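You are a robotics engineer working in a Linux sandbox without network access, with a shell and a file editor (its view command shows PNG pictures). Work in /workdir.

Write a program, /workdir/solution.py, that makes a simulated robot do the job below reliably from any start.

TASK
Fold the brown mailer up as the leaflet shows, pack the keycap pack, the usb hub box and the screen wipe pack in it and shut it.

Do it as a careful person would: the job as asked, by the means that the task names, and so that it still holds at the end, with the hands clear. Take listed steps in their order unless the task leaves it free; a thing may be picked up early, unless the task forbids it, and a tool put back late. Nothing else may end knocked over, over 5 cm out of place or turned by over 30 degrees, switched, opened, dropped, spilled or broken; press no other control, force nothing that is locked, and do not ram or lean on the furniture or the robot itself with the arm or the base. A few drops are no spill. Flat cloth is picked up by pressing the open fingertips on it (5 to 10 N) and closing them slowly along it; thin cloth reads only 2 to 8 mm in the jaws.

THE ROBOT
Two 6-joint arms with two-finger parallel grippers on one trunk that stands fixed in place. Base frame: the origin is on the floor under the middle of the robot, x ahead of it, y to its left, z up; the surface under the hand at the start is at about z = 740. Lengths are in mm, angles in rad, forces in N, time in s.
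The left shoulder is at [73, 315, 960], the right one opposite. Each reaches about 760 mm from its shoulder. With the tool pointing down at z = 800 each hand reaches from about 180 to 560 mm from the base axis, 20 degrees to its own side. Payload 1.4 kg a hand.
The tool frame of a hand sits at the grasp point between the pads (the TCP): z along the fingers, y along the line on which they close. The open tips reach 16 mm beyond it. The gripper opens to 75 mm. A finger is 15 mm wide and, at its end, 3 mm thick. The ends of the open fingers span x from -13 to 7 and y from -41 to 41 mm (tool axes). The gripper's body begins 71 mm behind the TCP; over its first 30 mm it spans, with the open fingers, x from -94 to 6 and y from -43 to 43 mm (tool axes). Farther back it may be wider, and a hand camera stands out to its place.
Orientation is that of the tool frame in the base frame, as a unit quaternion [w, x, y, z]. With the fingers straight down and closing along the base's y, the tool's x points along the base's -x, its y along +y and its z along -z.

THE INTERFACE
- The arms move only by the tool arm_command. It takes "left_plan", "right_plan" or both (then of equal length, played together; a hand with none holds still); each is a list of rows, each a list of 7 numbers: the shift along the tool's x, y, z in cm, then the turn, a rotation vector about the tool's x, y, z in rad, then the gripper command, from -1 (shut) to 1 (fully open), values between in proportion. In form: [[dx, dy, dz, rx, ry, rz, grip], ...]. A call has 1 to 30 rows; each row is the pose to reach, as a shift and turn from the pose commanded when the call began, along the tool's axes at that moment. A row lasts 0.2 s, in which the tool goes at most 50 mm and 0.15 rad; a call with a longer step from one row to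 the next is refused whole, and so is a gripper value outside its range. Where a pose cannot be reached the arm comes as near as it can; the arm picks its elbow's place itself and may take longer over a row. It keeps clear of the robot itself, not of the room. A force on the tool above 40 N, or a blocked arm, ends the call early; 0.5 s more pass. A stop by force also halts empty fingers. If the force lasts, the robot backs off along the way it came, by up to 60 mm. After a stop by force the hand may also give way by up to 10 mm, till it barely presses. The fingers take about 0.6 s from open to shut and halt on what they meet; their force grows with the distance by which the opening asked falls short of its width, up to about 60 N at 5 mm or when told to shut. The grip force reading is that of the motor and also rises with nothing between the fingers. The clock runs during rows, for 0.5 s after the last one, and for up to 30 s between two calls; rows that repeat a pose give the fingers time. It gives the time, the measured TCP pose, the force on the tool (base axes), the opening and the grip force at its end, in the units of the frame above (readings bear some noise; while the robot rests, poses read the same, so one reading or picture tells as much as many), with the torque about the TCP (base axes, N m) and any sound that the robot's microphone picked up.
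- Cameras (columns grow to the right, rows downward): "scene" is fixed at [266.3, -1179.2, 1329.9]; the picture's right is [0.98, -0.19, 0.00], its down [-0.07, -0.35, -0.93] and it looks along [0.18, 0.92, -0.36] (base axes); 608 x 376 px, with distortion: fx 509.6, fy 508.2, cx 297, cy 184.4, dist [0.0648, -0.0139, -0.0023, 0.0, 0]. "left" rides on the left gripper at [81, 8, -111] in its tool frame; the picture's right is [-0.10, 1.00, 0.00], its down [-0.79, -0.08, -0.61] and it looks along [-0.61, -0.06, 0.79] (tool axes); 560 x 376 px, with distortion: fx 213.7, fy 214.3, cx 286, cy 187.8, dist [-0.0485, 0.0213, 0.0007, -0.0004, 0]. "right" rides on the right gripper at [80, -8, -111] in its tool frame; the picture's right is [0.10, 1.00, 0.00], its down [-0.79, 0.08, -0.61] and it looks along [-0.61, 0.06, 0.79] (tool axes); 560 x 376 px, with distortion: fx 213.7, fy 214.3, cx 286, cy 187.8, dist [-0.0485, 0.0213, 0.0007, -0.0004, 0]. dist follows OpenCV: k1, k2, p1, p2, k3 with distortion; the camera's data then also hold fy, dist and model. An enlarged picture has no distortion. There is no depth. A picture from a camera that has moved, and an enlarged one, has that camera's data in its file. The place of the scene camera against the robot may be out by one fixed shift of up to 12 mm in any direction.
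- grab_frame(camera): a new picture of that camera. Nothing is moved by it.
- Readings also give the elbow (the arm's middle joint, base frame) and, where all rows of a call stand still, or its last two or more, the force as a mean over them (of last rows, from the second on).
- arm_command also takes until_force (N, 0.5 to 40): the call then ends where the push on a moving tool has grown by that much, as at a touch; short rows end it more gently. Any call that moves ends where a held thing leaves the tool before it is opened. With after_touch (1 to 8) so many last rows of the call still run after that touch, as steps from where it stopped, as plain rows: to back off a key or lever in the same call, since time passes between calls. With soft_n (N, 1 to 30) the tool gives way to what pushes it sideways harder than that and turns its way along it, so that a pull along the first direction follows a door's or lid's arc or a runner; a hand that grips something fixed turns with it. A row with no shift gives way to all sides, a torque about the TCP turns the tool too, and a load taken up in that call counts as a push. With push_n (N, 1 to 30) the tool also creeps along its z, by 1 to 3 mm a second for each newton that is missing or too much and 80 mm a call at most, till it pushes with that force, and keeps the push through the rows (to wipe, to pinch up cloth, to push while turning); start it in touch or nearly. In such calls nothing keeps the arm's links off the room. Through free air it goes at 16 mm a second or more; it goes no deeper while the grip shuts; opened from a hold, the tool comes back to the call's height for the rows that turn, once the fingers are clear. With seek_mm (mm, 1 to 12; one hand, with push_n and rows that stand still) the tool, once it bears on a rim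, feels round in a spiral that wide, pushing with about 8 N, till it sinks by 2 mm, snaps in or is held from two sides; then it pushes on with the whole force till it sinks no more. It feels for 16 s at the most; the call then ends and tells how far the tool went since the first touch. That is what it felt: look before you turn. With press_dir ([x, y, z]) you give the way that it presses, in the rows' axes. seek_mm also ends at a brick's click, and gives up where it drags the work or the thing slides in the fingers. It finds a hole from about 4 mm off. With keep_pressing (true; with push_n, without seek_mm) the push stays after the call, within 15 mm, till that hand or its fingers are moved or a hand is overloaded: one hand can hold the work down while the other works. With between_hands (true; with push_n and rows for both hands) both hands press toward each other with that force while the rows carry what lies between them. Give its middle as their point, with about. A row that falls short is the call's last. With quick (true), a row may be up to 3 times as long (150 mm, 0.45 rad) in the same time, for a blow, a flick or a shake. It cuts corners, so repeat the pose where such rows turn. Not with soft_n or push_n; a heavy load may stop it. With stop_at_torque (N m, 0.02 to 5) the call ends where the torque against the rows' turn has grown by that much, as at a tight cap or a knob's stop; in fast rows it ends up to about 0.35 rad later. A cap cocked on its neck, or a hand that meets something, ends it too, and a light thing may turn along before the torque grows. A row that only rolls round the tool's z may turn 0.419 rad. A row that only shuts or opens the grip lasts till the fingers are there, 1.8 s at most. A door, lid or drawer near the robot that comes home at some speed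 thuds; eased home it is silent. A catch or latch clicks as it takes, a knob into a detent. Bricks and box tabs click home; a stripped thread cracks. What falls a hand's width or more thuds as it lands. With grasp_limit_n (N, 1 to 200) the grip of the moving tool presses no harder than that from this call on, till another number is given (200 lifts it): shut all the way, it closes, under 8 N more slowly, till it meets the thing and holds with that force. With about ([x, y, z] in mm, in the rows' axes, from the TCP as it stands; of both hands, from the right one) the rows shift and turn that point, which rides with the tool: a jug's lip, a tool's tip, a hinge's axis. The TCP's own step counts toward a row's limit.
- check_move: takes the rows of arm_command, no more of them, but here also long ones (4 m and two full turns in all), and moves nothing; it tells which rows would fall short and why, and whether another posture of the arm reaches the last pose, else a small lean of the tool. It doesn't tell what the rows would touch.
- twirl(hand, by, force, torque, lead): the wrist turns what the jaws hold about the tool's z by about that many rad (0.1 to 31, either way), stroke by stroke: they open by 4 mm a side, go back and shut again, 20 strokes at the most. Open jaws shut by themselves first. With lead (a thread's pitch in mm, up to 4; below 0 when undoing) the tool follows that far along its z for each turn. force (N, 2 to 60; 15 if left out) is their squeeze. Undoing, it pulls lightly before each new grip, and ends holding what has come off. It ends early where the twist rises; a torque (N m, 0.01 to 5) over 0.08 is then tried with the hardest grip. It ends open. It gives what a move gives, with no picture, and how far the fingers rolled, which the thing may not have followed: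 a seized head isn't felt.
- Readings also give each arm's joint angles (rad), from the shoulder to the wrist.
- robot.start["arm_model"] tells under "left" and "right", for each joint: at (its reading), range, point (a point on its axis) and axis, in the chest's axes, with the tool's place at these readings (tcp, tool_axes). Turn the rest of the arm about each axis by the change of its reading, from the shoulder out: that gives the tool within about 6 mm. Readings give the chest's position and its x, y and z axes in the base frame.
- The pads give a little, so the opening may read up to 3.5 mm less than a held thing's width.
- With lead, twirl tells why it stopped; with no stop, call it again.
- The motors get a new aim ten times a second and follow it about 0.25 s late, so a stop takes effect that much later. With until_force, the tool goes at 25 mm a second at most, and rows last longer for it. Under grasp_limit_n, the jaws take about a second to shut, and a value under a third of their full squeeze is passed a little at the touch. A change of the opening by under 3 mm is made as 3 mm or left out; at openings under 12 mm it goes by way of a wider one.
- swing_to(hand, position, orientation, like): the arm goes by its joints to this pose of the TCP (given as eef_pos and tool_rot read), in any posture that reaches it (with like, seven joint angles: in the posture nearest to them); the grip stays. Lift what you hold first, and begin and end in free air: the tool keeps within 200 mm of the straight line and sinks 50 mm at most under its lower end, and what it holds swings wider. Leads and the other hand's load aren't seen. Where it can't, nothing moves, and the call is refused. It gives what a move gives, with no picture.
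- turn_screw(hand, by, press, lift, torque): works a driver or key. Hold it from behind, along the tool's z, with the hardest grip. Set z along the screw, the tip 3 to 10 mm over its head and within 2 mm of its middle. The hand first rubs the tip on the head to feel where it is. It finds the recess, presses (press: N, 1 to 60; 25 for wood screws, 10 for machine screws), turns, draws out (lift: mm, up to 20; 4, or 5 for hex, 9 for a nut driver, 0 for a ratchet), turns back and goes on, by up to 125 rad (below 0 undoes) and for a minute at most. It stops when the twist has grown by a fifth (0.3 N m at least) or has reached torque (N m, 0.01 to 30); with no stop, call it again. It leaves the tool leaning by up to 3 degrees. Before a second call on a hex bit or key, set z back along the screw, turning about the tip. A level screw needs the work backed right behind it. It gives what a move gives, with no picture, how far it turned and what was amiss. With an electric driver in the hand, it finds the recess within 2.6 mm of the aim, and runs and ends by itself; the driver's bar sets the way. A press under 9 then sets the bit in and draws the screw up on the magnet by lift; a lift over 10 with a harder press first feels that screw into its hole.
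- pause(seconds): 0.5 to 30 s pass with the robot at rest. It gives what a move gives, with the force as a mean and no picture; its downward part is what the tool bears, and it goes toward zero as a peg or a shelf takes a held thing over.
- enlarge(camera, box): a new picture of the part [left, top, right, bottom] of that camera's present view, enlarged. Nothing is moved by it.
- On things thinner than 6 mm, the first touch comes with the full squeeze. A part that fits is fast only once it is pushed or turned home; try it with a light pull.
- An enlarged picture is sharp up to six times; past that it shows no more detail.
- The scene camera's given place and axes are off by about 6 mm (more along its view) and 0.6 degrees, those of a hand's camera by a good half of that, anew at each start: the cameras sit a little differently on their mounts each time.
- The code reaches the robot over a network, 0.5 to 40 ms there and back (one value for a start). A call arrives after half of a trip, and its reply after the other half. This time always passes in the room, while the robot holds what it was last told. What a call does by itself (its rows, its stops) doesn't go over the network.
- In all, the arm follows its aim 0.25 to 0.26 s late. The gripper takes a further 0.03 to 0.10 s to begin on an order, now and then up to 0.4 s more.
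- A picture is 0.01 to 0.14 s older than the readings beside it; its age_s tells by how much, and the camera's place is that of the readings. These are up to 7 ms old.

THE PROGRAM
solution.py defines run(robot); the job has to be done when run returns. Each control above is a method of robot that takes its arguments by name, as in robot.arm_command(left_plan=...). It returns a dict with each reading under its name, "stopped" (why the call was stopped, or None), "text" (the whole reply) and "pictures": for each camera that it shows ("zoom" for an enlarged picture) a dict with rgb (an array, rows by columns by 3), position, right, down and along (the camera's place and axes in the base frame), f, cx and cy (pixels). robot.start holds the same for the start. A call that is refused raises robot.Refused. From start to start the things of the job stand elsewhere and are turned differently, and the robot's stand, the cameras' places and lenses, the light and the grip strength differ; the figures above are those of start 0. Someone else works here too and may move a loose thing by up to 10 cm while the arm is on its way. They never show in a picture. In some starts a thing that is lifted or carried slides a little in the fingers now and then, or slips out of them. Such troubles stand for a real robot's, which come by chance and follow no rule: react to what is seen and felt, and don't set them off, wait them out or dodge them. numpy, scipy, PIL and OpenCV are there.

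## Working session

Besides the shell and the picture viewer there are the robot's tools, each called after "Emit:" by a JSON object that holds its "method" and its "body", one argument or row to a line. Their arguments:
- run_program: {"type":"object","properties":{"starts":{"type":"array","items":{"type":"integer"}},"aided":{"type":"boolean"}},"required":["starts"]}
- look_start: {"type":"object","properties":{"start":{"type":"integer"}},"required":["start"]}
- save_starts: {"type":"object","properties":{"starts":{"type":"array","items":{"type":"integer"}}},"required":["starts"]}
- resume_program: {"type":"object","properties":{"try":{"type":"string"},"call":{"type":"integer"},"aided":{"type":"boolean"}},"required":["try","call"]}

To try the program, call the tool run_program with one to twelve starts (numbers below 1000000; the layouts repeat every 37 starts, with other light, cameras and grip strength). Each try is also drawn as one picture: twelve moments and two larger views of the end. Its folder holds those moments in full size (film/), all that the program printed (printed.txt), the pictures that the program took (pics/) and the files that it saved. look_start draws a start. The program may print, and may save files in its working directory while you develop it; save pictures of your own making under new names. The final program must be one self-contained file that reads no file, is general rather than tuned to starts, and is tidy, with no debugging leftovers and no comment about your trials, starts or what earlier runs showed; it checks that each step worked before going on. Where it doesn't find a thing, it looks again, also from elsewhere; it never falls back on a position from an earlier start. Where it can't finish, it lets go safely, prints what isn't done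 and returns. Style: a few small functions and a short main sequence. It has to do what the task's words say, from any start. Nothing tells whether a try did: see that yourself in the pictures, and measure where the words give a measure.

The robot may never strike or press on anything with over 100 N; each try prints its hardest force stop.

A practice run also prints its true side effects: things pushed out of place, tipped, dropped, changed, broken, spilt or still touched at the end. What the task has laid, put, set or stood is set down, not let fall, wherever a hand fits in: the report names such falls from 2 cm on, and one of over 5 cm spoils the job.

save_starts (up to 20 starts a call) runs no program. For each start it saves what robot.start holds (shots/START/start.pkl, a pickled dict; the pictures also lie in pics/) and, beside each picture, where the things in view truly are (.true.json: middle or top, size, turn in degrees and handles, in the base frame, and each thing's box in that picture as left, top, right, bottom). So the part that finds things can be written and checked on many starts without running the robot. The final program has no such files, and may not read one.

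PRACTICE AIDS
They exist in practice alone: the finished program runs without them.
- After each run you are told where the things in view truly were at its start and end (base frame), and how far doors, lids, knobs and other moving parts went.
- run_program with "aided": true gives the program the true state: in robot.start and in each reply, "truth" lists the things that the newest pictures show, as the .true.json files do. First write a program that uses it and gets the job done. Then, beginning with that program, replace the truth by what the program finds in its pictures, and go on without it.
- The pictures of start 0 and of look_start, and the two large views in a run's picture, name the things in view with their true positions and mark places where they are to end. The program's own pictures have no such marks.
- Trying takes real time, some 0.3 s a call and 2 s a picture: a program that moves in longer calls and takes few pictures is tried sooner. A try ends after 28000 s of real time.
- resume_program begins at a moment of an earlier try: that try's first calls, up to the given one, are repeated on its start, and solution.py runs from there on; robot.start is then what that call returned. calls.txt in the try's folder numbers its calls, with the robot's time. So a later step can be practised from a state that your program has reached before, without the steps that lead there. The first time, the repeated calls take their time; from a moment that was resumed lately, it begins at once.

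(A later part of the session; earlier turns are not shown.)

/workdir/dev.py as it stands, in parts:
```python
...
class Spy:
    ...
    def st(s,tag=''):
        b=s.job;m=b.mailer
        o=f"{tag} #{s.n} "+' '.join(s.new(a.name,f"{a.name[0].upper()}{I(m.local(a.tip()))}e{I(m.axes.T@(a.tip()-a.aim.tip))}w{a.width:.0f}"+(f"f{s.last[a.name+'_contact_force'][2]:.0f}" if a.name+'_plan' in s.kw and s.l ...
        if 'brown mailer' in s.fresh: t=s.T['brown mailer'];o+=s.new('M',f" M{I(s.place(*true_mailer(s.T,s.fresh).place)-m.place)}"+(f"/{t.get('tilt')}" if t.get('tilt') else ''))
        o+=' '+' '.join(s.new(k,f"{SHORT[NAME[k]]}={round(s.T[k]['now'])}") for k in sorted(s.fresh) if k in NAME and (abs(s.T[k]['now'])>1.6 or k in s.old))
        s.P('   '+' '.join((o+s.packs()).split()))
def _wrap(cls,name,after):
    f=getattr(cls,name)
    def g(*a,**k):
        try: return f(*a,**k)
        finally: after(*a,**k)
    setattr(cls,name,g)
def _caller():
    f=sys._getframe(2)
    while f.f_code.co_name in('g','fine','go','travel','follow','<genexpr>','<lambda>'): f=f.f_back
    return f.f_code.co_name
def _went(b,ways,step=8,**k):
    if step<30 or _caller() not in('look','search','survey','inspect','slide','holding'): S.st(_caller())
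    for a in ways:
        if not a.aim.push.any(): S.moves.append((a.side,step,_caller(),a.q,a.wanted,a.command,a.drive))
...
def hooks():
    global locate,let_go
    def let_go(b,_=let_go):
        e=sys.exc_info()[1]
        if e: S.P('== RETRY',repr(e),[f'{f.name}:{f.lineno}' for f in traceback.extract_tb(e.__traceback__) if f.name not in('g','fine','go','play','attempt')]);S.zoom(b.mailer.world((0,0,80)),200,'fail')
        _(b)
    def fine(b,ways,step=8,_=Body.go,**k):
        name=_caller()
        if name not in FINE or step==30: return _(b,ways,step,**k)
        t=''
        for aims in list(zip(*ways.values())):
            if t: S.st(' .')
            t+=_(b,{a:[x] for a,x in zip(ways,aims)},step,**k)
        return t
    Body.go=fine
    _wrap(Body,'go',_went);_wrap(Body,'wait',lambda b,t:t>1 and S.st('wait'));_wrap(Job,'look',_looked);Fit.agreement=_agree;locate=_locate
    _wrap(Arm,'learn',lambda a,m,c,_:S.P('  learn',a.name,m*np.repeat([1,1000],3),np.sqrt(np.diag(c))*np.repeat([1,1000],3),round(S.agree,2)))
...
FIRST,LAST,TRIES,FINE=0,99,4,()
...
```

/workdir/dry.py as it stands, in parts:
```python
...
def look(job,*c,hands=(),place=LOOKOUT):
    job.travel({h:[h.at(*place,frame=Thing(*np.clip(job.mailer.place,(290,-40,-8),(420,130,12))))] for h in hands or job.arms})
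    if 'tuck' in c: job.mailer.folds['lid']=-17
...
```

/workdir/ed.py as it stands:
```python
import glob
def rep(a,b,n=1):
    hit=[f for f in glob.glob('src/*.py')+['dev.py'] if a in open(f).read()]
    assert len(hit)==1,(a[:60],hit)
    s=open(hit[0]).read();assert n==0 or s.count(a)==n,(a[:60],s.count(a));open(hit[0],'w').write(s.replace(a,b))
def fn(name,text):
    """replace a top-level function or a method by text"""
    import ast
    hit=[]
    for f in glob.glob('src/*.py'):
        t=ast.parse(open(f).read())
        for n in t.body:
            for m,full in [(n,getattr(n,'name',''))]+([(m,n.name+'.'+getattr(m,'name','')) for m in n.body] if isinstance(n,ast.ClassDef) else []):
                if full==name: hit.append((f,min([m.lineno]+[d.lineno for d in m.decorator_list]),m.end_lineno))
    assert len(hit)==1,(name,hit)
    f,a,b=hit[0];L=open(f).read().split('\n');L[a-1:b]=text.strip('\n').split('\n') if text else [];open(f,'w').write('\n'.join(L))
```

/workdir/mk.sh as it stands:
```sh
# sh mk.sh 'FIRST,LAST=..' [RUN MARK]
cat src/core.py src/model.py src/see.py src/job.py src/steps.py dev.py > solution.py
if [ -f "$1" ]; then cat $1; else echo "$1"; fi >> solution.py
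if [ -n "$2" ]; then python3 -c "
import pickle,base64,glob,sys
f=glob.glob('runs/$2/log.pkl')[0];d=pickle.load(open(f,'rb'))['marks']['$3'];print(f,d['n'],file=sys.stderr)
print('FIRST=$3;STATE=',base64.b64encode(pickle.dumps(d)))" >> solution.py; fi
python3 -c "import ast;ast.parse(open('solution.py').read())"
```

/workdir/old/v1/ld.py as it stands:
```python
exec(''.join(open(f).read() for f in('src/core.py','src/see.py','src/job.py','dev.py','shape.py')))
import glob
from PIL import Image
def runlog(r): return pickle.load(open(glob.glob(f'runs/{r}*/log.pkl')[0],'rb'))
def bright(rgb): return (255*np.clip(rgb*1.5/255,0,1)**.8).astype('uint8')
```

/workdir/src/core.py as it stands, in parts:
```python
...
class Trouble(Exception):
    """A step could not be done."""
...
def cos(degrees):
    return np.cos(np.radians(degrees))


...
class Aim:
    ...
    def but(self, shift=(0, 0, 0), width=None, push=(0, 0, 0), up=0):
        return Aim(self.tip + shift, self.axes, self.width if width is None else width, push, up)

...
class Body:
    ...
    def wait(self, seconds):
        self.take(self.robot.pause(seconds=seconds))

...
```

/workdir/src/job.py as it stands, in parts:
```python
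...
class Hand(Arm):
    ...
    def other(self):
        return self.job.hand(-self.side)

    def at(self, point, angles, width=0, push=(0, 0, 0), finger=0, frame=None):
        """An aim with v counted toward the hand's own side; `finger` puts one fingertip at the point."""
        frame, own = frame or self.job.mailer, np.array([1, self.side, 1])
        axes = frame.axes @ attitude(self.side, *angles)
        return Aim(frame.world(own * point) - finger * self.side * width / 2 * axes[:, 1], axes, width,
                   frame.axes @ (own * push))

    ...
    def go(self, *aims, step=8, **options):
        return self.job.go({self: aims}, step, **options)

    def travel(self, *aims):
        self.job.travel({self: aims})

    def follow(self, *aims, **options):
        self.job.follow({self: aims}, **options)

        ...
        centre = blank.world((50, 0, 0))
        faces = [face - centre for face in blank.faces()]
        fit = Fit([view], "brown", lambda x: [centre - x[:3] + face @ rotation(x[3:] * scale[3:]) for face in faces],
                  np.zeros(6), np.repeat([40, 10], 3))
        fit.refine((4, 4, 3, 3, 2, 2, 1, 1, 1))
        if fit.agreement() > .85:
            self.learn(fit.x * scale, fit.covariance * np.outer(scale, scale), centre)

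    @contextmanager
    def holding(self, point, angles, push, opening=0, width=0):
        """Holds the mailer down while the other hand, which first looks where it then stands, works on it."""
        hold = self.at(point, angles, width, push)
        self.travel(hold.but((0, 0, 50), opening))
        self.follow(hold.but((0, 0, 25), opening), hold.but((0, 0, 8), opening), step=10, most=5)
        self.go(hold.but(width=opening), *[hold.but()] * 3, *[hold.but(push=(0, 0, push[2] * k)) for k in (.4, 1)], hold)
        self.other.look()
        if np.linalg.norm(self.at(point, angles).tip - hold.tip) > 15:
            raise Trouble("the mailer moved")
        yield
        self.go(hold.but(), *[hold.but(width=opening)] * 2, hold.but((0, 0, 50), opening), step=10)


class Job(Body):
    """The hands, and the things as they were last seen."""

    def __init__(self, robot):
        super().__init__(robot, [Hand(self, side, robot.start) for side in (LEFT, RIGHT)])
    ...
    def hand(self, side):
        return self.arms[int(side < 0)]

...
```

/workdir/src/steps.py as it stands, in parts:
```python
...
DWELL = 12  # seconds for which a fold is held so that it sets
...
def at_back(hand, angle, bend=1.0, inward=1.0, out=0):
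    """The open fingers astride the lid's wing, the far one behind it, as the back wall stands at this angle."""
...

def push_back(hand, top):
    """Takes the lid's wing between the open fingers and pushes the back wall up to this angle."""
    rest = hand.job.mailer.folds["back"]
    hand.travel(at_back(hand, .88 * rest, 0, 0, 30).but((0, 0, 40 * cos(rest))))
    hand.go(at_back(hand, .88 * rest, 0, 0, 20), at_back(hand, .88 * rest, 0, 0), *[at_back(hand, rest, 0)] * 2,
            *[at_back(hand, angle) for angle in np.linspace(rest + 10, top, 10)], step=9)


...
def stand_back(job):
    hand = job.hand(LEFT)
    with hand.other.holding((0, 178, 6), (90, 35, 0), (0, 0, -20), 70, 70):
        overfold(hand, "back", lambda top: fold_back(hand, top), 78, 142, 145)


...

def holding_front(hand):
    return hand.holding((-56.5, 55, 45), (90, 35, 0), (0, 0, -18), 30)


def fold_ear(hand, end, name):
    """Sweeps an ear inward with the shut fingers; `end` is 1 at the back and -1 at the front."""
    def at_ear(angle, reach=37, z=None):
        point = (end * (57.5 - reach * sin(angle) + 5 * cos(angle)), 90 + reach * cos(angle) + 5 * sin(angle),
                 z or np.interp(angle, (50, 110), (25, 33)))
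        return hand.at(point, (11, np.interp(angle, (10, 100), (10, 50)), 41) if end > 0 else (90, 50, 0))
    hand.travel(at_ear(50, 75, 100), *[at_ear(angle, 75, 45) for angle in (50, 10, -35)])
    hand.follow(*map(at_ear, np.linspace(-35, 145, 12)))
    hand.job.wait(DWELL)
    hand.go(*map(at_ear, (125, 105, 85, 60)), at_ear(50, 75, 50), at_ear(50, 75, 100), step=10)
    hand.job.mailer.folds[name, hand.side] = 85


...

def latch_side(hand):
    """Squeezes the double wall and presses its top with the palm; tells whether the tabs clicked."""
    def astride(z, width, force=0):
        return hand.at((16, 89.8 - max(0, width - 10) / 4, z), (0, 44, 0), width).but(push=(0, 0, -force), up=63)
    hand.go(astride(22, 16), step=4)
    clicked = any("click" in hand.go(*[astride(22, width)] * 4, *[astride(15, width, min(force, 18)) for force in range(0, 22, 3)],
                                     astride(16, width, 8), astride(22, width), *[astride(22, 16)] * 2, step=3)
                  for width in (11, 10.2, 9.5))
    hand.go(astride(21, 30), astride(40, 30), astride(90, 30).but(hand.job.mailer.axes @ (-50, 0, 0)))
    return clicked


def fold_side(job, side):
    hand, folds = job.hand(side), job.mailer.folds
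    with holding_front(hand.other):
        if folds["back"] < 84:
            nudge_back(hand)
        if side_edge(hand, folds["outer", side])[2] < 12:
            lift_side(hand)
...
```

```bash
cd /workdir && sed -n 26,60p xa.py | cut -c1-240; grep -n -B1 -A8 "def at" old/v1/*.py | cut -c1-170 | head -30
```

```text
    o,t=now('outer wall',s),now('wall top',s)+now('inner wall',s)
    if 'DRY' in globals(): o,t=2,20
    ov=min(18,folded(('inner',1),(0,224.5,0),0,t,o)[2]-5)
    def H(A,R=1,T=1,out=0):
        mu=max(90-27,A+t);e=folded(('inner',1),(-5,224.5,0),0,t,A)+[0,out,0]
        return at(s,e-ov*np.array([0,cos(mu),sin(mu)])+[0,3,0],(0,35,38),0,(0,-R*cos(A)-T*sin(A),T*cos(A)-R*sin(A)))
    b.go(s,H(o+10,0,0,22),H(o,0,0,15),step=15);b.go(s,H(o,0,0),H(o,1,0),step=5);S.st('hook')
    for A in(15,30,45): b.go(s,H(A),step=6);S.st(f'H{A}')
    def P(v,z,roll,w,f,fv=0,fz=0,pitch=40,u=5): return at(s,(u,v,z),(0,pitch,roll),w,(0,fv,fz),f)
    for v,z,r,w,fv,fz in((120,92,30,75,-1,0),(80,100,20,75,-1,-.5),(55,90,18,75,-1,-1.5),(42,68,15,75,0,-2),(46,45,8,54,1,-1.5),(50,25,3,48,1,0),(58,13,0,40,0,0)):
        b.go(s,P(v,z,r,w,-1,fv,fz,u=np.interp(z,[25,88],[12,5])),step=6);S.st(f'P{v}')
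    def Q(z,w,f=0): return at(s,(16,89.8-max(0,w-10)/4,z),(0,44,0),w).but(push=(0,0,-f),up=63)
    b.go(s,P(70,13,0,27,-1,u=12),P(80,14,0,16,-1,u=12),Q(22,16),step=4);S.st('squeeze')
    for w in(11,10.2,9.5):
        t=b.go(s,*[Q(22,w)]*4,*[Q(15,w,f) for f in(0,3,6,9,12,15,18,18)],Q(16,w,8),Q(22,w),*[Q(22,16)]*2,step=3);S.st('press')
        if 'click' in t: break
    b.go(s,Q(21,30),Q(40,30));S.st('done')
    for k in('outer','top','inner','front ear','back ear'): b.mailer.folds[k,s]=90
def grip(b,s):
    a=b.at(s,(0,89.8,38),(0,35,0),0);b.go(s,a.but(width=30),a,a,a,a.but(push=(0,0,-15)))
def ungrip(b,s):
    a=b.arms[s].aim;b.go(s,a.but(),a.but(width=30),a.but(width=30),a.but((-20,0,50),30),step=10);park(b,s)
def tuck(b,s,top=120):
    B=89
    def K(T,w=0,v=58,L=None):
        L=np.interp(T,[0,30,top],[2,0,74-top]) if L is None else L
        return b.at(s,folded('tuck',(229.5+18,v,1.5),T,L,B),(90,65,0,T+L+B-90),w)
    b.go(s,b.at(s,(0,150,170),(90,60,0),40),K(0,40,110),step=30);b.go(s,K(0,40),K(0),K(0),K(0));S.st('pinch')
    b.go(s,*[K(t) for t in np.linspace(10,top,12)]);b.wait(5);S.st('dwelt')
    b.go(s,*[K(t) for t in np.linspace(top,.57*top,5)],K(.57*top,L=0),K(.57*top,L=-8),K(.57*top,30,L=-8),K(.57*top,30,L=-8),K(.57*top,30,120,L=-8));S.st('rel',[20,0,120,130]);b.mailer.folds.update(tuck=.55*top,lid=-15 if 'DRY' in globals() 
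def wing(b,s,gap=19):
    B=90;L=b.mailer.folds['lid'];an=(88,60,0,L-2)
    def W(e,T=0,d=43): return b.at(s,folded(('wing',1),(119.6+42,82.3+d,-2.5),e,L+2*T*cos(e),B),an,50,(-T*cos(e),-T*sin(e),0),-1)
    def C(w): return b.at(s,folded('lid',(119.6+42,50,0),L,B),an,w,finger=1)
    b.go(s,b.at(s,(80,165,170),an,50),W(-20,0,75),step=30);b.go(s,W(-25),W(-15));S.st('behind')
```

```bash
cd /workdir
sh mk.sh "LAST=9;TRIES=1;FINE=('latch_side',)" 071_start0 9
```

```text
runs/071_start0/log.pkl 247
```

Emit:
{"method": "resume_program", "body": {
  "try": "071_start0",
  "call": 247,
  "aided": true
}}

```text
start 0: the program ran to its end; ended at 626 s after 80 calls; force stops 0; side effects: parcel front is still touched; picture: runs/072_start0/film.png
truly, at the start (base frame, mm): brown mailer middle [417.0, 91.0, 741.0], turned -55.0 degrees; keycap pack middle [545.0, 467.0, 749.0], turned 97.0 degrees; brown mailer inside top [420.0, 93.0, 743.0], turned -55.0 degrees; usb hub box middle [441.0, 410.0, 749.0], turned 167.0 degrees; screen wipe pack middle [451.0, -262.0, 748.0], turned -85.0 degrees; brown mailer front wall middle [345.0, 40.0, 741.0], turned to 0.0 degrees (shut 90.0, open 0.0); brown mailer right front ear middle [412.0, -53.0, 741.0], turned to -0.0 degrees (shut 90.0, open 0.0); brown mailer left front ear middle [279.0, 135.0, 741.0], turned to -0.0 degrees (shut 90.0, open 0.0); brown mailer right outer wall middle [489.0, -11.0, 741.0], turned to -0.0 degrees (shut 90.0, open 0.0); brown mailer left outer wall middle [344.0, 193.0, 741.0], turned to -0.0 degrees (shut 90.0, open 0.0); brown mailer right wall top middle [509.0, -40.0, 741.0], turned to 0.0 degrees (shut 90.0, open 0.0); brown mailer left wall top middle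 [324.0, 221.0, 741.0], turned to 0.0 degrees (shut 90.0, open 0.0); brown mailer right inner wall middle [529.0, -68.0, 741.0], turned to 0.0 degrees (shut 90.0, open 0.0); brown mailer back wall middle [489.0, 142.0, 741.0], turned to -0.0 degrees (shut 90.0, open 0.0); brown mailer left inner wall middle [304.0, 249.0, 741.0], turned to 0.0 degrees (shut 90.0, open 0.0); brown mailer right back ear middle [554.0, 47.0, 741.0], turned to 0.0 degrees (shut 90.0, open 0.0)
truly, at the end (base frame, mm): brown mailer middle [388.0, 3.0, 742.0], turned -85.0 degrees; keycap pack middle [545.0, 467.0, 749.0], turned 97.0 degrees; brown mailer inside top [392.0, 3.0, 743.0], turned -85.0 degrees; usb hub box middle [441.0, 410.0, 749.0], turned 167.0 degrees; screen wipe pack middle [468.0, -297.0, 748.0], turned 10.0 degrees; brown mailer left front ear middle [348.0, 94.0, 772.0], turned to 79.8 degrees (shut 90.0, open 0.0); brown mailer right inner wall middle [396.0, -100.0, 808.0], turned to 69.2 degrees (shut 90.0, open 0.0); brown mailer right front ear middle [364.0, -90.0, 772.0], turned to 88.2 degrees (shut 90.0, open 0.0); brown mailer front wall middle [332.0, -2.0, 773.0], turned to 90.2 degrees (shut 90.0, open 0.0); brown mailer right wall top middle [399.0, -129.0, 795.0], turned to 39.1 degrees (shut 90.0, open 0.0); brown mailer right outer wall middle [397.0, -110.0, 766.0], turned to 51.8 degrees (shut 90.0, open 0.0); brown mailer left outer wall middle [377.0, 127.0, 742.0], turned to 0.2 degrees (shut 90.0, open 0.0); brown mailer left back ear middle [417.0, 100.0, 775.0], turned to 78.6 degrees (shut 90.0, open 0.0); brown mailer right back ear middle [432.0, -88.0, 775.0], turned to 80.1 degrees (shut 90.0, open 0.0); brown mailer right lid wing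 middle [464.0, -96.0, 859.0], turned to 1.3 degrees (shut 90.0, open 0.0); brown mailer left wall top middle [375.0, 162.0, 742.0], turned to 0.1 degrees (shut 90.0, open 0.0)
truly, parts that move: brown mailer front wall turns from 90 (shut) to 0 (open) degrees: 0 at the start, 0 to 90.9 on the way, 90.2 at the end; brown mailer right front ear turns from 90 (shut) to 0 (open) degrees: -0 at the start, -0.9 to 148.2 on the way, 88.2 at the end; brown mailer left front ear turns from 90 (shut) to 0 (open) degrees: -0 at the start, -0.9 to 146.3 on the way, 79.8 at the end; brown mailer right outer wall turns from 90 (shut) to 0 (open) degrees: -0 at the start, -0 to 90.4 on the way, 51.8 at the end; brown mailer left outer wall turns from 90 (shut) to 0 (open) degrees: -0 at the start, -0 to 0.2 on the way, 0.2 at the end; brown mailer right wall top turns from 90 (shut) to 0 (open) degrees: 0 at the start, -0.3 to 72.1 on the way, 39.1 at the end; brown mailer left wall top turns from 90 (shut) to 0 (open) degrees: 0 at the start, 0 to 0.1 on the way, 0.1 at the end; brown mailer right inner wall turns from 90 (shut) to 0 (open) degrees: 0 at the start, 0 to 115.4 on the way, 69.2 at the end
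```

```bash
cd /workdir && awk '/roll_side/{p=1} p' runs/072_start0/out.txt | cut -c1-150 | head -45; tail -2 runs/072_start0/out.txt
```

```text
   roll_side #270 R[-8 -232 52]e[-3 0 -2]w0 M[0 -1 0]
   roll_side #271 R[-7 -216 9]e[-2 -2 -3]w0
! STOPPED 273 stopped in row 29 (right hand): the held thing left the tool; the commanded pose is now the measured one
   roll_side #274 L[-57 60 42]e[0 3 -3]w2f25 R[17 -89 17]e[5 -1 3]w16 M[1 -1 0] rbe=89 rfe=90 ri=107 ro=90 rt=66
   latch_side #275 L[-57 60 42]e[0 3 -3]w2 R[15 -88 21]e[-1 0 -1]w16 rbe=90 ri=110 rt=63
   . #276 R[16 -92 21]e[0 -3 -1]w9 ri=115 rt=65
   . #277 R[16 -92 21]e[0 -3 -1]w8
   . #278
   . #279
   . #280 R[16 -93 21]e[0 -3 6]w8f11
   . #281 R[16 -92 21]e[0 -3 6]w8f15
   . #282 L[-56 60 42]e[1 3 -3]w2 R[16 -93 21]e[0 -3 6]w8f20
   . #283 R[17 -93 21]e[1 -3 6]w8f22
   . #284 R[16 -92 21]e[0 -2 6]w8f23
   . #285 R[15 -93 19]e[-1 -3 4]w8f26
   . #286 R[14 -94 17]e[-2 -4 2]w8f27
   . #287 R[14 -93 17]e[-2 -4 2]w8f28
   . #288 R[16 -91 21]e[0 -2 5]w8f12
   . #289 L[-57 60 42]e[0 3 -3]w2 R[17 -91 21]e[1 -2 -1]w8
   . #290 L[-57 61 42]e[0 4 -3]w2 R[15 -88 23]e[-1 0 1]w16 ri=111 rt=63
   latch_side #291 ri=110
   . #292 R[15 -92 23]e[-1 -2 1]w10 ri=115 rt=64
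   . #293
   . #294
   . #295
   . #296 R[17 -92 20]e[1 -2 5]w10 rt=65
   . #297 R[18 -92 17]e[2 -2 2]w10 ri=114
   . #298 R[18 -92 17]e[2 -2 2]w10f11 ri=113 rt=66
   . #299 R[18 -92 17]e[2 -2 2]w10f14
   . #300 R[17 -93 17]e[1 -3 2]w10f18 ri=111 rt=68
   . #301 R[17 -93 17]e[1 -4 2]w10f21 ri=110 rt=69
   . #302 L[-57 60 42]e[0 3 -3]w2 R[17 -93 17]e[1 -4 2]w10f25 ri=109 rt=71
   . #303 R[17 -93 16]e[1 -4 1]w10f25 ri=108 rt=72
   . #304 R[18 -92 17]e[2 -2 1]w10 B=83
   . #305 R[12 -91 20]e[-4 -1 -2]w10 ri=110 rt=69
   . #306 R[14 -88 22]e[-2 0 0]w16 ri=108 rt=64
   latch_side #307
   . #308 R[15 -92 22]e[-1 -3 0]w8 B=82 ri=115 rt=65
   . #309 R[15 -92 23]e[-1 -3 1]w8
   . #310 M[2 -1 0]
   . #311
   . #312 R[15 -93 23]e[-1 -3 8]w8f14
   . #313 R[15 -93 22]e[-1 -3 7]w8f17 rt=64
   . #314 R[15 -93 22]e[-1 -3 7]w8f21
   . #315 R[15 -93 22]e[-1 -3 7]w8f24
   latch_side #326 R[-33 -84 90]e[1 1 0]w30 B=81 rbe=80 rfe=88 ri=69 ro=52 rt=39
== FAIL Trouble('the tabs did not click') ['run:1346', 'fold_side:1086']
```

```bash
cd /workdir && grep -l click runs/*/out.txt; for r in 046 047 048; do echo "# $r"; grep -B12 -A4 -m2 click runs/${r}_*/out.txt | cut -c1-150 | head -40; done
```

```text
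runs/041_start14/out.txt
runs/045_start14/out.txt
runs/046_start14/out.txt
runs/048_start14/out.txt
runs/071_start0/out.txt
runs/072_start0/out.txt
# 046
down #165 L[-9 206 7]e[-4 0 -1]w50f10 R[-59 -55 46]e[-2 0 1]w2 M[-2 1 2]0/0 B=87 F=90 lbe=80 lfe=89 rbe=63 rfe=68
in #166 L[-9 205 6]e[-4 6 -1]w50
slid #168 L[-7 155 53]e[-2 6 -3]w50 li=9 lo=13 lt=35
STOPPED 169 stopped in row 17 (left hand): the held thing left the tool; the commanded pose is now the measured one
up #170 L[2 79 88]e[-3 19 -7]w28 R[-59 -56 45]e[-2 -1 0]w2f27 M[-1 0 1]0/0 B=83 lbe=91 lfe=90 li=-4 lo=90 lt=18
rest #172 L[6 152 143]e[1 0 1]w28 R[-59 -56 45]e[-2 -1 0]w2 M[-1 0 2]0/0 B=82 lbe=80 lfe=89 li=0 lo=47 lt=15
squeeze #181 L[13 87 16]e[-3 -1 -4]w16 R[-59 -55 46]e[-2 0 1]w2 M[-1 0 2]0/1 B=83 F=91 lbe=89 lfe=90 li=101 lo=90 lt=72
shut #182 L[12 88 15]e[-4 -2 -3]w13 M[-1 0 3]0/1 lbe=90 li=106 lt=69
press #183 L[13 90 13]e[-3 0 -2]w13f24 lt=70
open #184 L[14 89 13]e[-2 1 0]w18f27 R[-58 -55 46]e[-2 0 1]w2 M[-1 1 1]0/0 F=90 li=105 lt=71
shut #186 L[16 91 18]e[0 2 0]w9 R[-59 -55 45]e[-2 0 0]w2 M[-1 1 2]0/0 li=111 lt=69
press #187 L[14 91 14]e[-2 1 -1]w9f22 M[-1 1 1]0/0 li=101 lt=79
   ! 188 heard: click, click
open #188 L[13 87 11]e[-3 -1 -2]w18f25 R[-58 -55 45]e[-2 0 0]w2 M[-1 1 2]0/0 B=88 li=89 lt=91
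done #190 L[17 84 41]e[1 -2 1]w30 R[-59 -55 45]e[-2 0 0]w2 lt=90
swap #194 L[3 92 38]e[3 2 0]w9 R[-40 -191 109]e[0 -1 -1]w30 M[-1 1 2]1/0 lt=91
back ear #196 L[6 91 38]e[4 2 0]w9 R[31 -61 39]e[2 -2 1]w0 M[0 0 2]0/0 rbe=143
# 047
# 048
#232 L[-61 52 43]e[-5 -3 -2]w2 R[14 -91 19]e[-2 -3 -3]w14 M[-2 -4 2]-1/0 B=88 F=90 lfe=90 li=89 lo=90 lt=90 rbe=90 rfe=90 ri=106 ro=90 rt=69
      w11 [89.7, 77.2, 102.0] 0.2 10.5 [ 18.2 -89.7  24.8] [3.4, 4.5, -4.5]
   ! 234 heard: click, click
      f4 [89.7, 80.8, 98.7] 0.1 10.8 [ 17.7 -90.4  15.8] [-0.9, 0.6, 7.2]
done #236 L[-59 55 43]e[-4 -3 -2]w2 R[16 -86 41]e[0 -1 1]w30 M[0 0 2]-0/0 B=89 ri=98 rt=81
== mark walls call 236 t=564
```

```bash
cd /workdir && grep -h -A1 "wait" runs/065_start{22,3}/out.txt | grep -o "^ *[a-z_]* #[0-9]*\| [FB]=[0-9]*" | tr -d '\n' | sed 's/ *wait/\nwait/g' | grep "="
cat > e.py <<'E'
from ed import *
fn('latch_side','''
def latch_side(hand):
    """Closes the double wall without clamping it and presses its top with the palm; tells whether the tabs clicked."""
    def astride(z, width, force=0):
        return hand.at((16, 89.8 - max(0, width - 10) / 4, z), (0, 44, 0), width).but(push=(0, 0, -force), up=63)
    width, forces, clicked = 11.0, [16, 22, 26], False
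    for _ in range(10):
        hand.go(*[astride(22, 16)] * 2, *[astride(22, width)] * 4, step=4)
        if abs(hand.width - 10.2) > 1:
            width = np.clip(width + (10.2 - hand.width) / 2, 9.5, 13)
            continue
        clicked = "click" in hand.go(*[astride(15, width, force) for force in np.linspace(0, forces[0], 8)],
                                     astride(15, width, forces.pop(0)), astride(16, width, 8), astride(22, width), step=3)
        if clicked or not forces:
            break
    hand.go(astride(21, 30), astride(40, 30), astride(90, 30).but(hand.job.mailer.axes @ (-50, 0, 0)))
    return clicked
''')
rep("np.linspace(-35, 145, 12)","np.linspace(-35, 151 + 7 * end, 12)")
rep("78, 142, 145)","84, 150, 153)")
rep('''if step<30 or _caller() not in('look','search','survey','inspect','slide','holding'): S.st(_caller())''',
'''f=sys._getframe(2)
    if f.f_code.co_name=='follow' and _caller() not in FINE: pass
    elif step<30 or _caller() not in('look','search','survey','inspect','slide','holding'): S.st(_caller())''')
rep("_wrap(Body,'go',_went);","_wrap(Body,'go',_went);_wrap(Body,'follow',lambda *a,**k:S.st(_caller()));")
rep("w{a.width:.0f}","w{a.width:.{int(7<a.width<13)}f}")
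E
python3 e.py; sh mk.sh "LAST=17;TRIES=1" 068_start0 6
```

```text
wait #130   pry #131 B=16
wait #138   fold_back #139 B=33
wait #202   pry #203 F=19
wait #211 F=140   fold_front #212 F=83
wait #219 F=153   fold_front #220 F=91
wait #227 F=158   fold_front #228 F=95
wait #235   fold_front #236 F=95
wait #252 B=139   fold_back #253 B=80
wait #260   fold_back #261 B=80 F=79
wait #86   pry #87 B=15
wait #94   fold_back #95 B=33
wait #239 F=141   fold_front #240 F=84
wait #247 F=151   fold_front #248 F=90
wait #255 F=158   fold_front #256 F=95
wait #272   fold_back #273 B=79
wait #280 F=24   fold_back #281 B=64 F=51
wait #289   fold_back #290 B=58 F=41
wait #314 B=139   fold_back #315 B=81runs/068_start0/log.pkl 149
```

Emit:
{"method": "resume_program", "body": {
  "try": "068_start0",
  "call": 149,
  "aided": true
}}

```text
start 0: the program ran to its end; ended at 387 s after 32 calls; force stops 0; side effects: none; picture: runs/073_start0/film.png
truly, at the start (base frame, mm): brown mailer middle [417.0, 91.0, 741.0], turned -55.0 degrees; keycap pack middle [545.0, 467.0, 749.0], turned 97.0 degrees; brown mailer inside top [420.0, 93.0, 743.0], turned -55.0 degrees; usb hub box middle [441.0, 410.0, 749.0], turned 167.0 degrees; screen wipe pack middle [451.0, -262.0, 748.0], turned -85.0 degrees; brown mailer front wall middle [345.0, 40.0, 741.0], turned to 0.0 degrees (shut 90.0, open 0.0); brown mailer right front ear middle [412.0, -53.0, 741.0], turned to -0.0 degrees (shut 90.0, open 0.0); brown mailer left front ear middle [279.0, 135.0, 741.0], turned to -0.0 degrees (shut 90.0, open 0.0); brown mailer right outer wall middle [489.0, -11.0, 741.0], turned to -0.0 degrees (shut 90.0, open 0.0); brown mailer left outer wall middle [344.0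, 193.0, 741.0], turned to -0.0 degrees (shut 90.0, open 0.0); brown mailer right wall top middle [509.0, -40.0, 741.0], turned to 0.0 degrees (shut 90.0, open 0.0); brown mailer left wall top middle [324.0, 221.0, 741.0], turned to 0.0 degrees (shut 90.0, open 0.0); brown mailer right inner wall middle [529.0, -68.0, 741.0], turned to 0.0 degrees (shut 90.0, open 0.0); brown mailer back wall middle [489.0, 142.0, 741.0], turned to -0.0 degrees (shut 90.0, open 0.0); brown mailer left inner wall middle [304.0, 249.0, 741.0], turned to 0.0 degrees (shut 90.0, open 0.0); brown mailer right back ear middle [554.0, 47.0, 741.0], turned to 0.0 degrees (shut 90.0, open 0.0)
truly, at the end (base frame, mm): brown mailer middle [414.0, 20.0, 741.0], turned -73.0 degrees; keycap pack middle [545.0, 467.0, 749.0], turned 97.0 degrees; brown mailer inside top [418.0, 21.0, 743.0], turned -73.0 degrees; usb hub box middle [441.0, 410.0, 749.0], turned 167.0 degrees; screen wipe pack middle [468.0, -297.0, 748.0], turned 10.0 degrees; brown mailer right front ear middle [383.0, -110.0, 769.0], turned to -0.9 degrees (shut 90.0, open 0.0); brown mailer front wall middle [349.0, -1.0, 770.0], turned to 67.5 degrees (shut 90.0, open 0.0); brown mailer right outer wall middle [451.0, -99.0, 742.0], turned to 0.2 degrees (shut 90.0, open 0.0); brown mailer left lid wing middle [456.0, 143.0, 858.0], turned to 0.1 degrees (shut 90.0, open 0.0); brown mailer right wall top middle [462.0, -133.0, 742.0], turned to -0.1 degrees (shut 90.0, open 0.0); brown mailer right inner wall middle [472.0, -165.0, 742.0], turned to 0.3 degrees (shut 90.0, open 0.0); brown mailer left front ear middle [314.0, 109.0, 769.0], turned to -0.9 degrees (shut 90.0, open 0.0); brown mailer tuck flap middle [495.0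, 45.0, 940.0], turned to -0.0 degrees (shut 90.0, open 0.0); brown mailer right back ear middle [512.0, -70.0, 770.0], turned to -8.2 degrees (shut 90.0, open 0.0); brown mailer back wall middle [475.0, 39.0, 772.0], turned to 77.2 degrees (shut 90.0, open 0.0); brown mailer left back ear middle [443.0, 149.0, 770.0], turned to -8.2 degrees (shut 90.0, open 0.0)
truly, parts that move: brown mailer front wall turns from 90 (shut) to 0 (open) degrees: 0 at the start, 0 to 141.2 on the way, 67.5 at the end; brown mailer right front ear turns from 90 (shut) to 0 (open) degrees: -0 at the start, -13.1 to -0 on the way, -0.9 at the end; brown mailer left front ear turns from 90 (shut) to 0 (open) degrees: -0 at the start, -13.1 to -0 on the way, -0.9 at the end; brown mailer right outer wall turns from 90 (shut) to 0 (open) degrees: -0 at the start, -0.1 to 2.9 on the way, 0.2 at the end; brown mailer left outer wall turns from 90 (shut) to 0 (open) degrees: -0 at the start, -0 to 2.9 on the way, -0 at the end; brown mailer right wall top turns from 90 (shut) to 0 (open) degrees: 0 at the start, -0.3 to 0.1 on the way, -0.1 at the end; brown mailer left wall top turns from 90 (shut) to 0 (open) degrees: 0 at the start, 0 to 0.1 on the way, 0.1 at the end; brown mailer right inner wall turns from 90 (shut) to 0 (open) degrees: 0 at the start, 0 to 0.4 on the way, 0.3 at the end
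```

```bash
cd /workdir && cat > l.sh <<'E'
# sh l.sh RUN [FROMSTEP] [TOSTEP]: compact log
for f in runs/$1*/out.txt; do awk -v a=${2:-0} -v b=${3:-99} '/^== [0-9]/{s=$2} s>=a&&s<=b' $f | grep -v "^   holding" | sed 's/^ *//; s/ #[0-9]*//' | cut -c1-150; done
E
sh l.sh 073
```

```text
== 6 stand the back wall up call 149 t=296
look l [366 1 3] a=0.92 err[0.1 1.4 0.2] F=85(84) B=34(32) Lid=5(6)
push_back L[189 95 109]e[-2 -1 -1]w69 R[-2 -181 6]e[-2 -2 0]w69 M[0 -1 0]
push_back L[-50 90 52]e[10 1 6]w69f12 R[-3 -180 6]e[-2 -1 0]w69 B=139 lbe=-5 lw=5 rbe=-5
wait L[-53 90 50]e[7 1 4]w69 B=144 F=81 lbe=-17 lw=4 rbe=-17
fold_back L[84 111 168]e[2 1 1]w69 R[-2 -181 6]e[-2 -1 0]w69 B=86 lbe=-6 lw=2 Lid=9 rbe=-6
look l [367 2 3] a=0.91 err[1.3 1.9 0.2] F=81(81) B=84(84) Lid=10(9)
push_back L[81 106 159]e[-2 -1 -3]w68 R[-3 -181 6]e[-2 -1 0]w69 M[-1 -2 0] B=84 lw=1 Lid=8
push_back L[-52 88 49]e[10 -1 7]w69f12 R[-3 -181 6]e[-2 -2 0]w69 B=143 lbe=-14 rbe=-14
wait L[-53 87 47]e[10 -3 5]w69 B=145 F=80 lbe=-20 lw=0 Lid=14 rbe=-20
fold_back L[78 110 170]e[1 -1 1]w68 B=87 lbe=-8 Lid=9 rbe=-8
look l [368 1 3] a=0.88 err[2.1 1.1 0.1] F=79(80) B=85(86) Lid=13(9) lbe=0(-8) rbe=0(-8)
== 7 fold the ears in call 173 t=377
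look l [401 16 16] a=0.85 err[ 1.4 -0.8 -0.9] F=65(68) B=77(77) Lid=7(9) lbe=0(-8) rbe=0(-8)
== FAIL Trouble('the mailer moved') ['run:1354', 'fold_ears:1013', '__enter__:141', 'holding:624']
```

```bash
cd /workdir && tail -8 runs/073_start0/out.txt | cut -c1-150
```

```text
   fold_back #169 L[78 110 170]e[1 -1 1]w68 B=87 lbe=-8 Lid=9 rbe=-8
 look l #172 [368 1 3] a=0.88 err[2.1 1.1 0.1] F=79(80) B=85(86) Lid=13(9) lbe=0(-8) rbe=0(-8)
   holding #173 L[-31 150 200]e[0 0 0]w0 R[3 -178 61]e[5 1 5]w69 M[-2 -1 0] B=86
== 7 fold the ears in call 173 t=377
   holding #176 R[-56 -55 67]e[0 0 14]w31f15 F=79
   holding #177 R[-80 -80 3]e[-24 -25 -42]w0f9 M[33 16 14]/1 B=76 F=68
 look l #180 [401 16 16] a=0.85 err[ 1.4 -0.8 -0.9] F=65(68) B=77(77) Lid=7(9) lbe=0(-8) rbe=0(-8)
== FAIL Trouble('the mailer moved') ['run:1354', 'fold_ears:1013', '__enter__:141', 'holding:624']
```

```bash
cd /workdir && cat > e.py <<'E'
from ed import *
fn('Hand.holding','''
    @contextmanager
    def holding(self, point, angles, push, opening=0, width=0, aside=0):
        """Holds the mailer down while the other hand, which first looks where it then stands, works on it."""
        hold = self.at(point, angles, width, push)
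        near = hold.but(aside * self.job.mailer.axes[:, 0], opening)
        self.travel(near.but((0, 0, 50)))
        self.follow(near.but((0, 0, 25)), near.but((0, 0, 8)), step=10, most=5)
        self.go(near, *[hold.but()] * 4)
        if opening > width and self.width < 1:
            raise Trouble("the fingers missed the wall")
        self.go(*[hold.but(push=(0, 0, push[2] * share)) for share in (.4, 1)], hold)
        self.other.look()
        if np.linalg.norm(self.at(point, angles).tip - hold.tip) > 15:
            raise Trouble("the mailer moved")
        yield
        self.go(hold.but(), *[hold.but(width=opening)] * 2, hold.but((0, 0, 50), opening), step=10)
''')
fn('holding_front','''
def holding_front(hand):
    return hand.holding((-56.5, 55, 43), (90, 35, 0), (0, 0, -18), 44, aside=-58 * cos(hand.job.mailer.folds["front"]))
''')
rep('''    push_back(hand, top)
    hand.job.wait(DWELL)
''','''    push_back(hand, top)
    hand.follow(*[at_back(hand, top)] * 3, most=10)
    hand.job.wait(DWELL)
    hand.trim[:] = 0
''')
rep("84, 150, 153)","82, 149, 153)")
E
python3 e.py; python3 dry.py '[0]' 4 14; sh mk.sh "LAST=17;TRIES=1" 068_start0 6
```

```text
start 0
  TROUBLE fold the ears in the fingers missed the wall ['<module>:75', 'fold_ears:180', '__enter__:141', 'holding:81']runs/068_start0/log.pkl 149
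```

Emit:
{"method": "resume_program", "body": {
  "try": "068_start0",
  "call": 149,
  "aided": true
}}

```text
start 0: the program ran to its end; ended at 959 s after 344 calls; force stops 0; side effects: parcel right roll is still touched; picture: runs/074_start0/film.png
truly, at the start (base frame, mm): brown mailer middle [417.0, 91.0, 741.0], turned -55.0 degrees; keycap pack middle [545.0, 467.0, 749.0], turned 97.0 degrees; brown mailer inside top [420.0, 93.0, 743.0], turned -55.0 degrees; usb hub box middle [441.0, 410.0, 749.0], turned 167.0 degrees; screen wipe pack middle [451.0, -262.0, 748.0], turned -85.0 degrees; brown mailer front wall middle [345.0, 40.0, 741.0], turned to 0.0 degrees (shut 90.0, open 0.0); brown mailer right front ear middle [412.0, -53.0, 741.0], turned to -0.0 degrees (shut 90.0, open 0.0); brown mailer left front ear middle [279.0, 135.0, 741.0], turned to -0.0 degrees (shut 90.0, open 0.0); brown mailer right outer wall middle [489.0, -11.0, 741.0], turned to -0.0 degrees (shut 90.0, open 0.0); brown mailer left outer wall middle [344.0, 193.0, 741.0], turned to -0.0 degrees (shut 90.0, open 0.0); brown mailer right wall top middle [509.0, -40.0, 741.0], turned to 0.0 degrees (shut 90.0, open 0.0); brown mailer left wall top middle [324.0, 221.0, 741.0], turned to 0.0 degrees (shut 90.0, open 0.0); brown mailer right inner wall middle [529.0, -68.0, 741.0], turned to 0.0 degrees (shut 90.0, open 0.0); brown mailer back wall middle [489.0, 142.0, 741.0], turned to -0.0 degrees (shut 90.0, open 0.0); brown mailer left inner wall middle [304.0, 249.0, 741.0], turned to 0.0 degrees (shut 90.0, open 0.0); brown mailer right back ear middle [554.0, 47.0, 741.0], turned to 0.0 degrees (shut 90.0, open 0.0)
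truly, at the end (base frame, mm): brown mailer middle [388.0, -6.0, 741.0], turned -89.0 degrees; keycap pack middle [393.0, 46.0, 752.0], turned -1.0 degrees; brown mailer inside top [392.0, -6.0, 743.0], turned -89.0 degrees; usb hub box middle [389.0, -4.0, 760.0], turned 178.0 degrees; screen wipe pack middle [405.0, -50.0, 751.0], turned -2.0 degrees; brown mailer right wall top middle [390.0, -95.0, 805.0], turned to 88.4 degrees (shut 90.0, open 0.0); brown mailer right outer wall middle [390.0, -99.0, 773.0], turned to 90.4 degrees (shut 90.0, open 0.0); brown mailer right inner wall middle [390.0, -92.0, 774.0], turned to 90.9 degrees (shut 90.0, open 0.0); brown mailer right lid wing middle [433.0, -86.0, 863.0], turned to 93.4 degrees (shut 90.0, open 0.0); brown mailer front wall middle [332.0, -7.0, 773.0], turned to 90.6 degrees (shut 90.0, open 0.0); brown mailer back wall middle [445.0, -5.0, 773.0], turned to 90.4 degrees (shut 90.0, open 0.0); brown mailer lid middle [454.0, -4.0, 859.0], turned to -10.9 degrees (shut 90.0, open 0.0); brown mailer left lid wing middle [430.0, 76.0, 863.0], turned to 92.8 degrees (shut 90.0, open 0.0); brown mailer tuck flap middle [444.0, -5.0, 932.0], turned to 56.9 degrees (shut 90.0, open 0.0); brown mailer left wall top middle [387.0, 85.0, 805.0], turned to 85.7 degrees (shut 90.0, open 0.0); brown mailer left inner wall middle [387.0, 81.0, 774.0], turned to 93.6 degrees (shut 90.0, open 0.0)
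truly, parts that move: brown mailer front wall turns from 90 (shut) to 0 (open) degrees: 0 at the start, 0 to 91.6 on the way, 90.6 at the end; brown mailer right front ear turns from 90 (shut) to 0 (open) degrees: -0 at the start, -0.9 to 146.1 on the way, 90 at the end; brown mailer left front ear turns from 90 (shut) to 0 (open) degrees: -0 at the start, -0.9 to 148.2 on the way, 89.5 at the end; brown mailer right outer wall turns from 90 (shut) to 0 (open) degrees: -0 at the start, -0.1 to 90.4 on the way, 90.4 at the end; brown mailer left outer wall turns from 90 (shut) to 0 (open) degrees: -0 at the start, -0 to 89.7 on the way, 89.6 at the end; brown mailer right wall top turns from 90 (shut) to 0 (open) degrees: 0 at the start, -0.3 to 89.7 on the way, 88.4 at the end; brown mailer left wall top turns from 90 (shut) to 0 (open) degrees: 0 at the start, 0 to 86.2 on the way, 85.7 at the end; brown mailer right inner wall turns from 90 (shut) to 0 (open) degrees: 0 at the start, 0 to 109.8 on the way, 90.9 at the end
```

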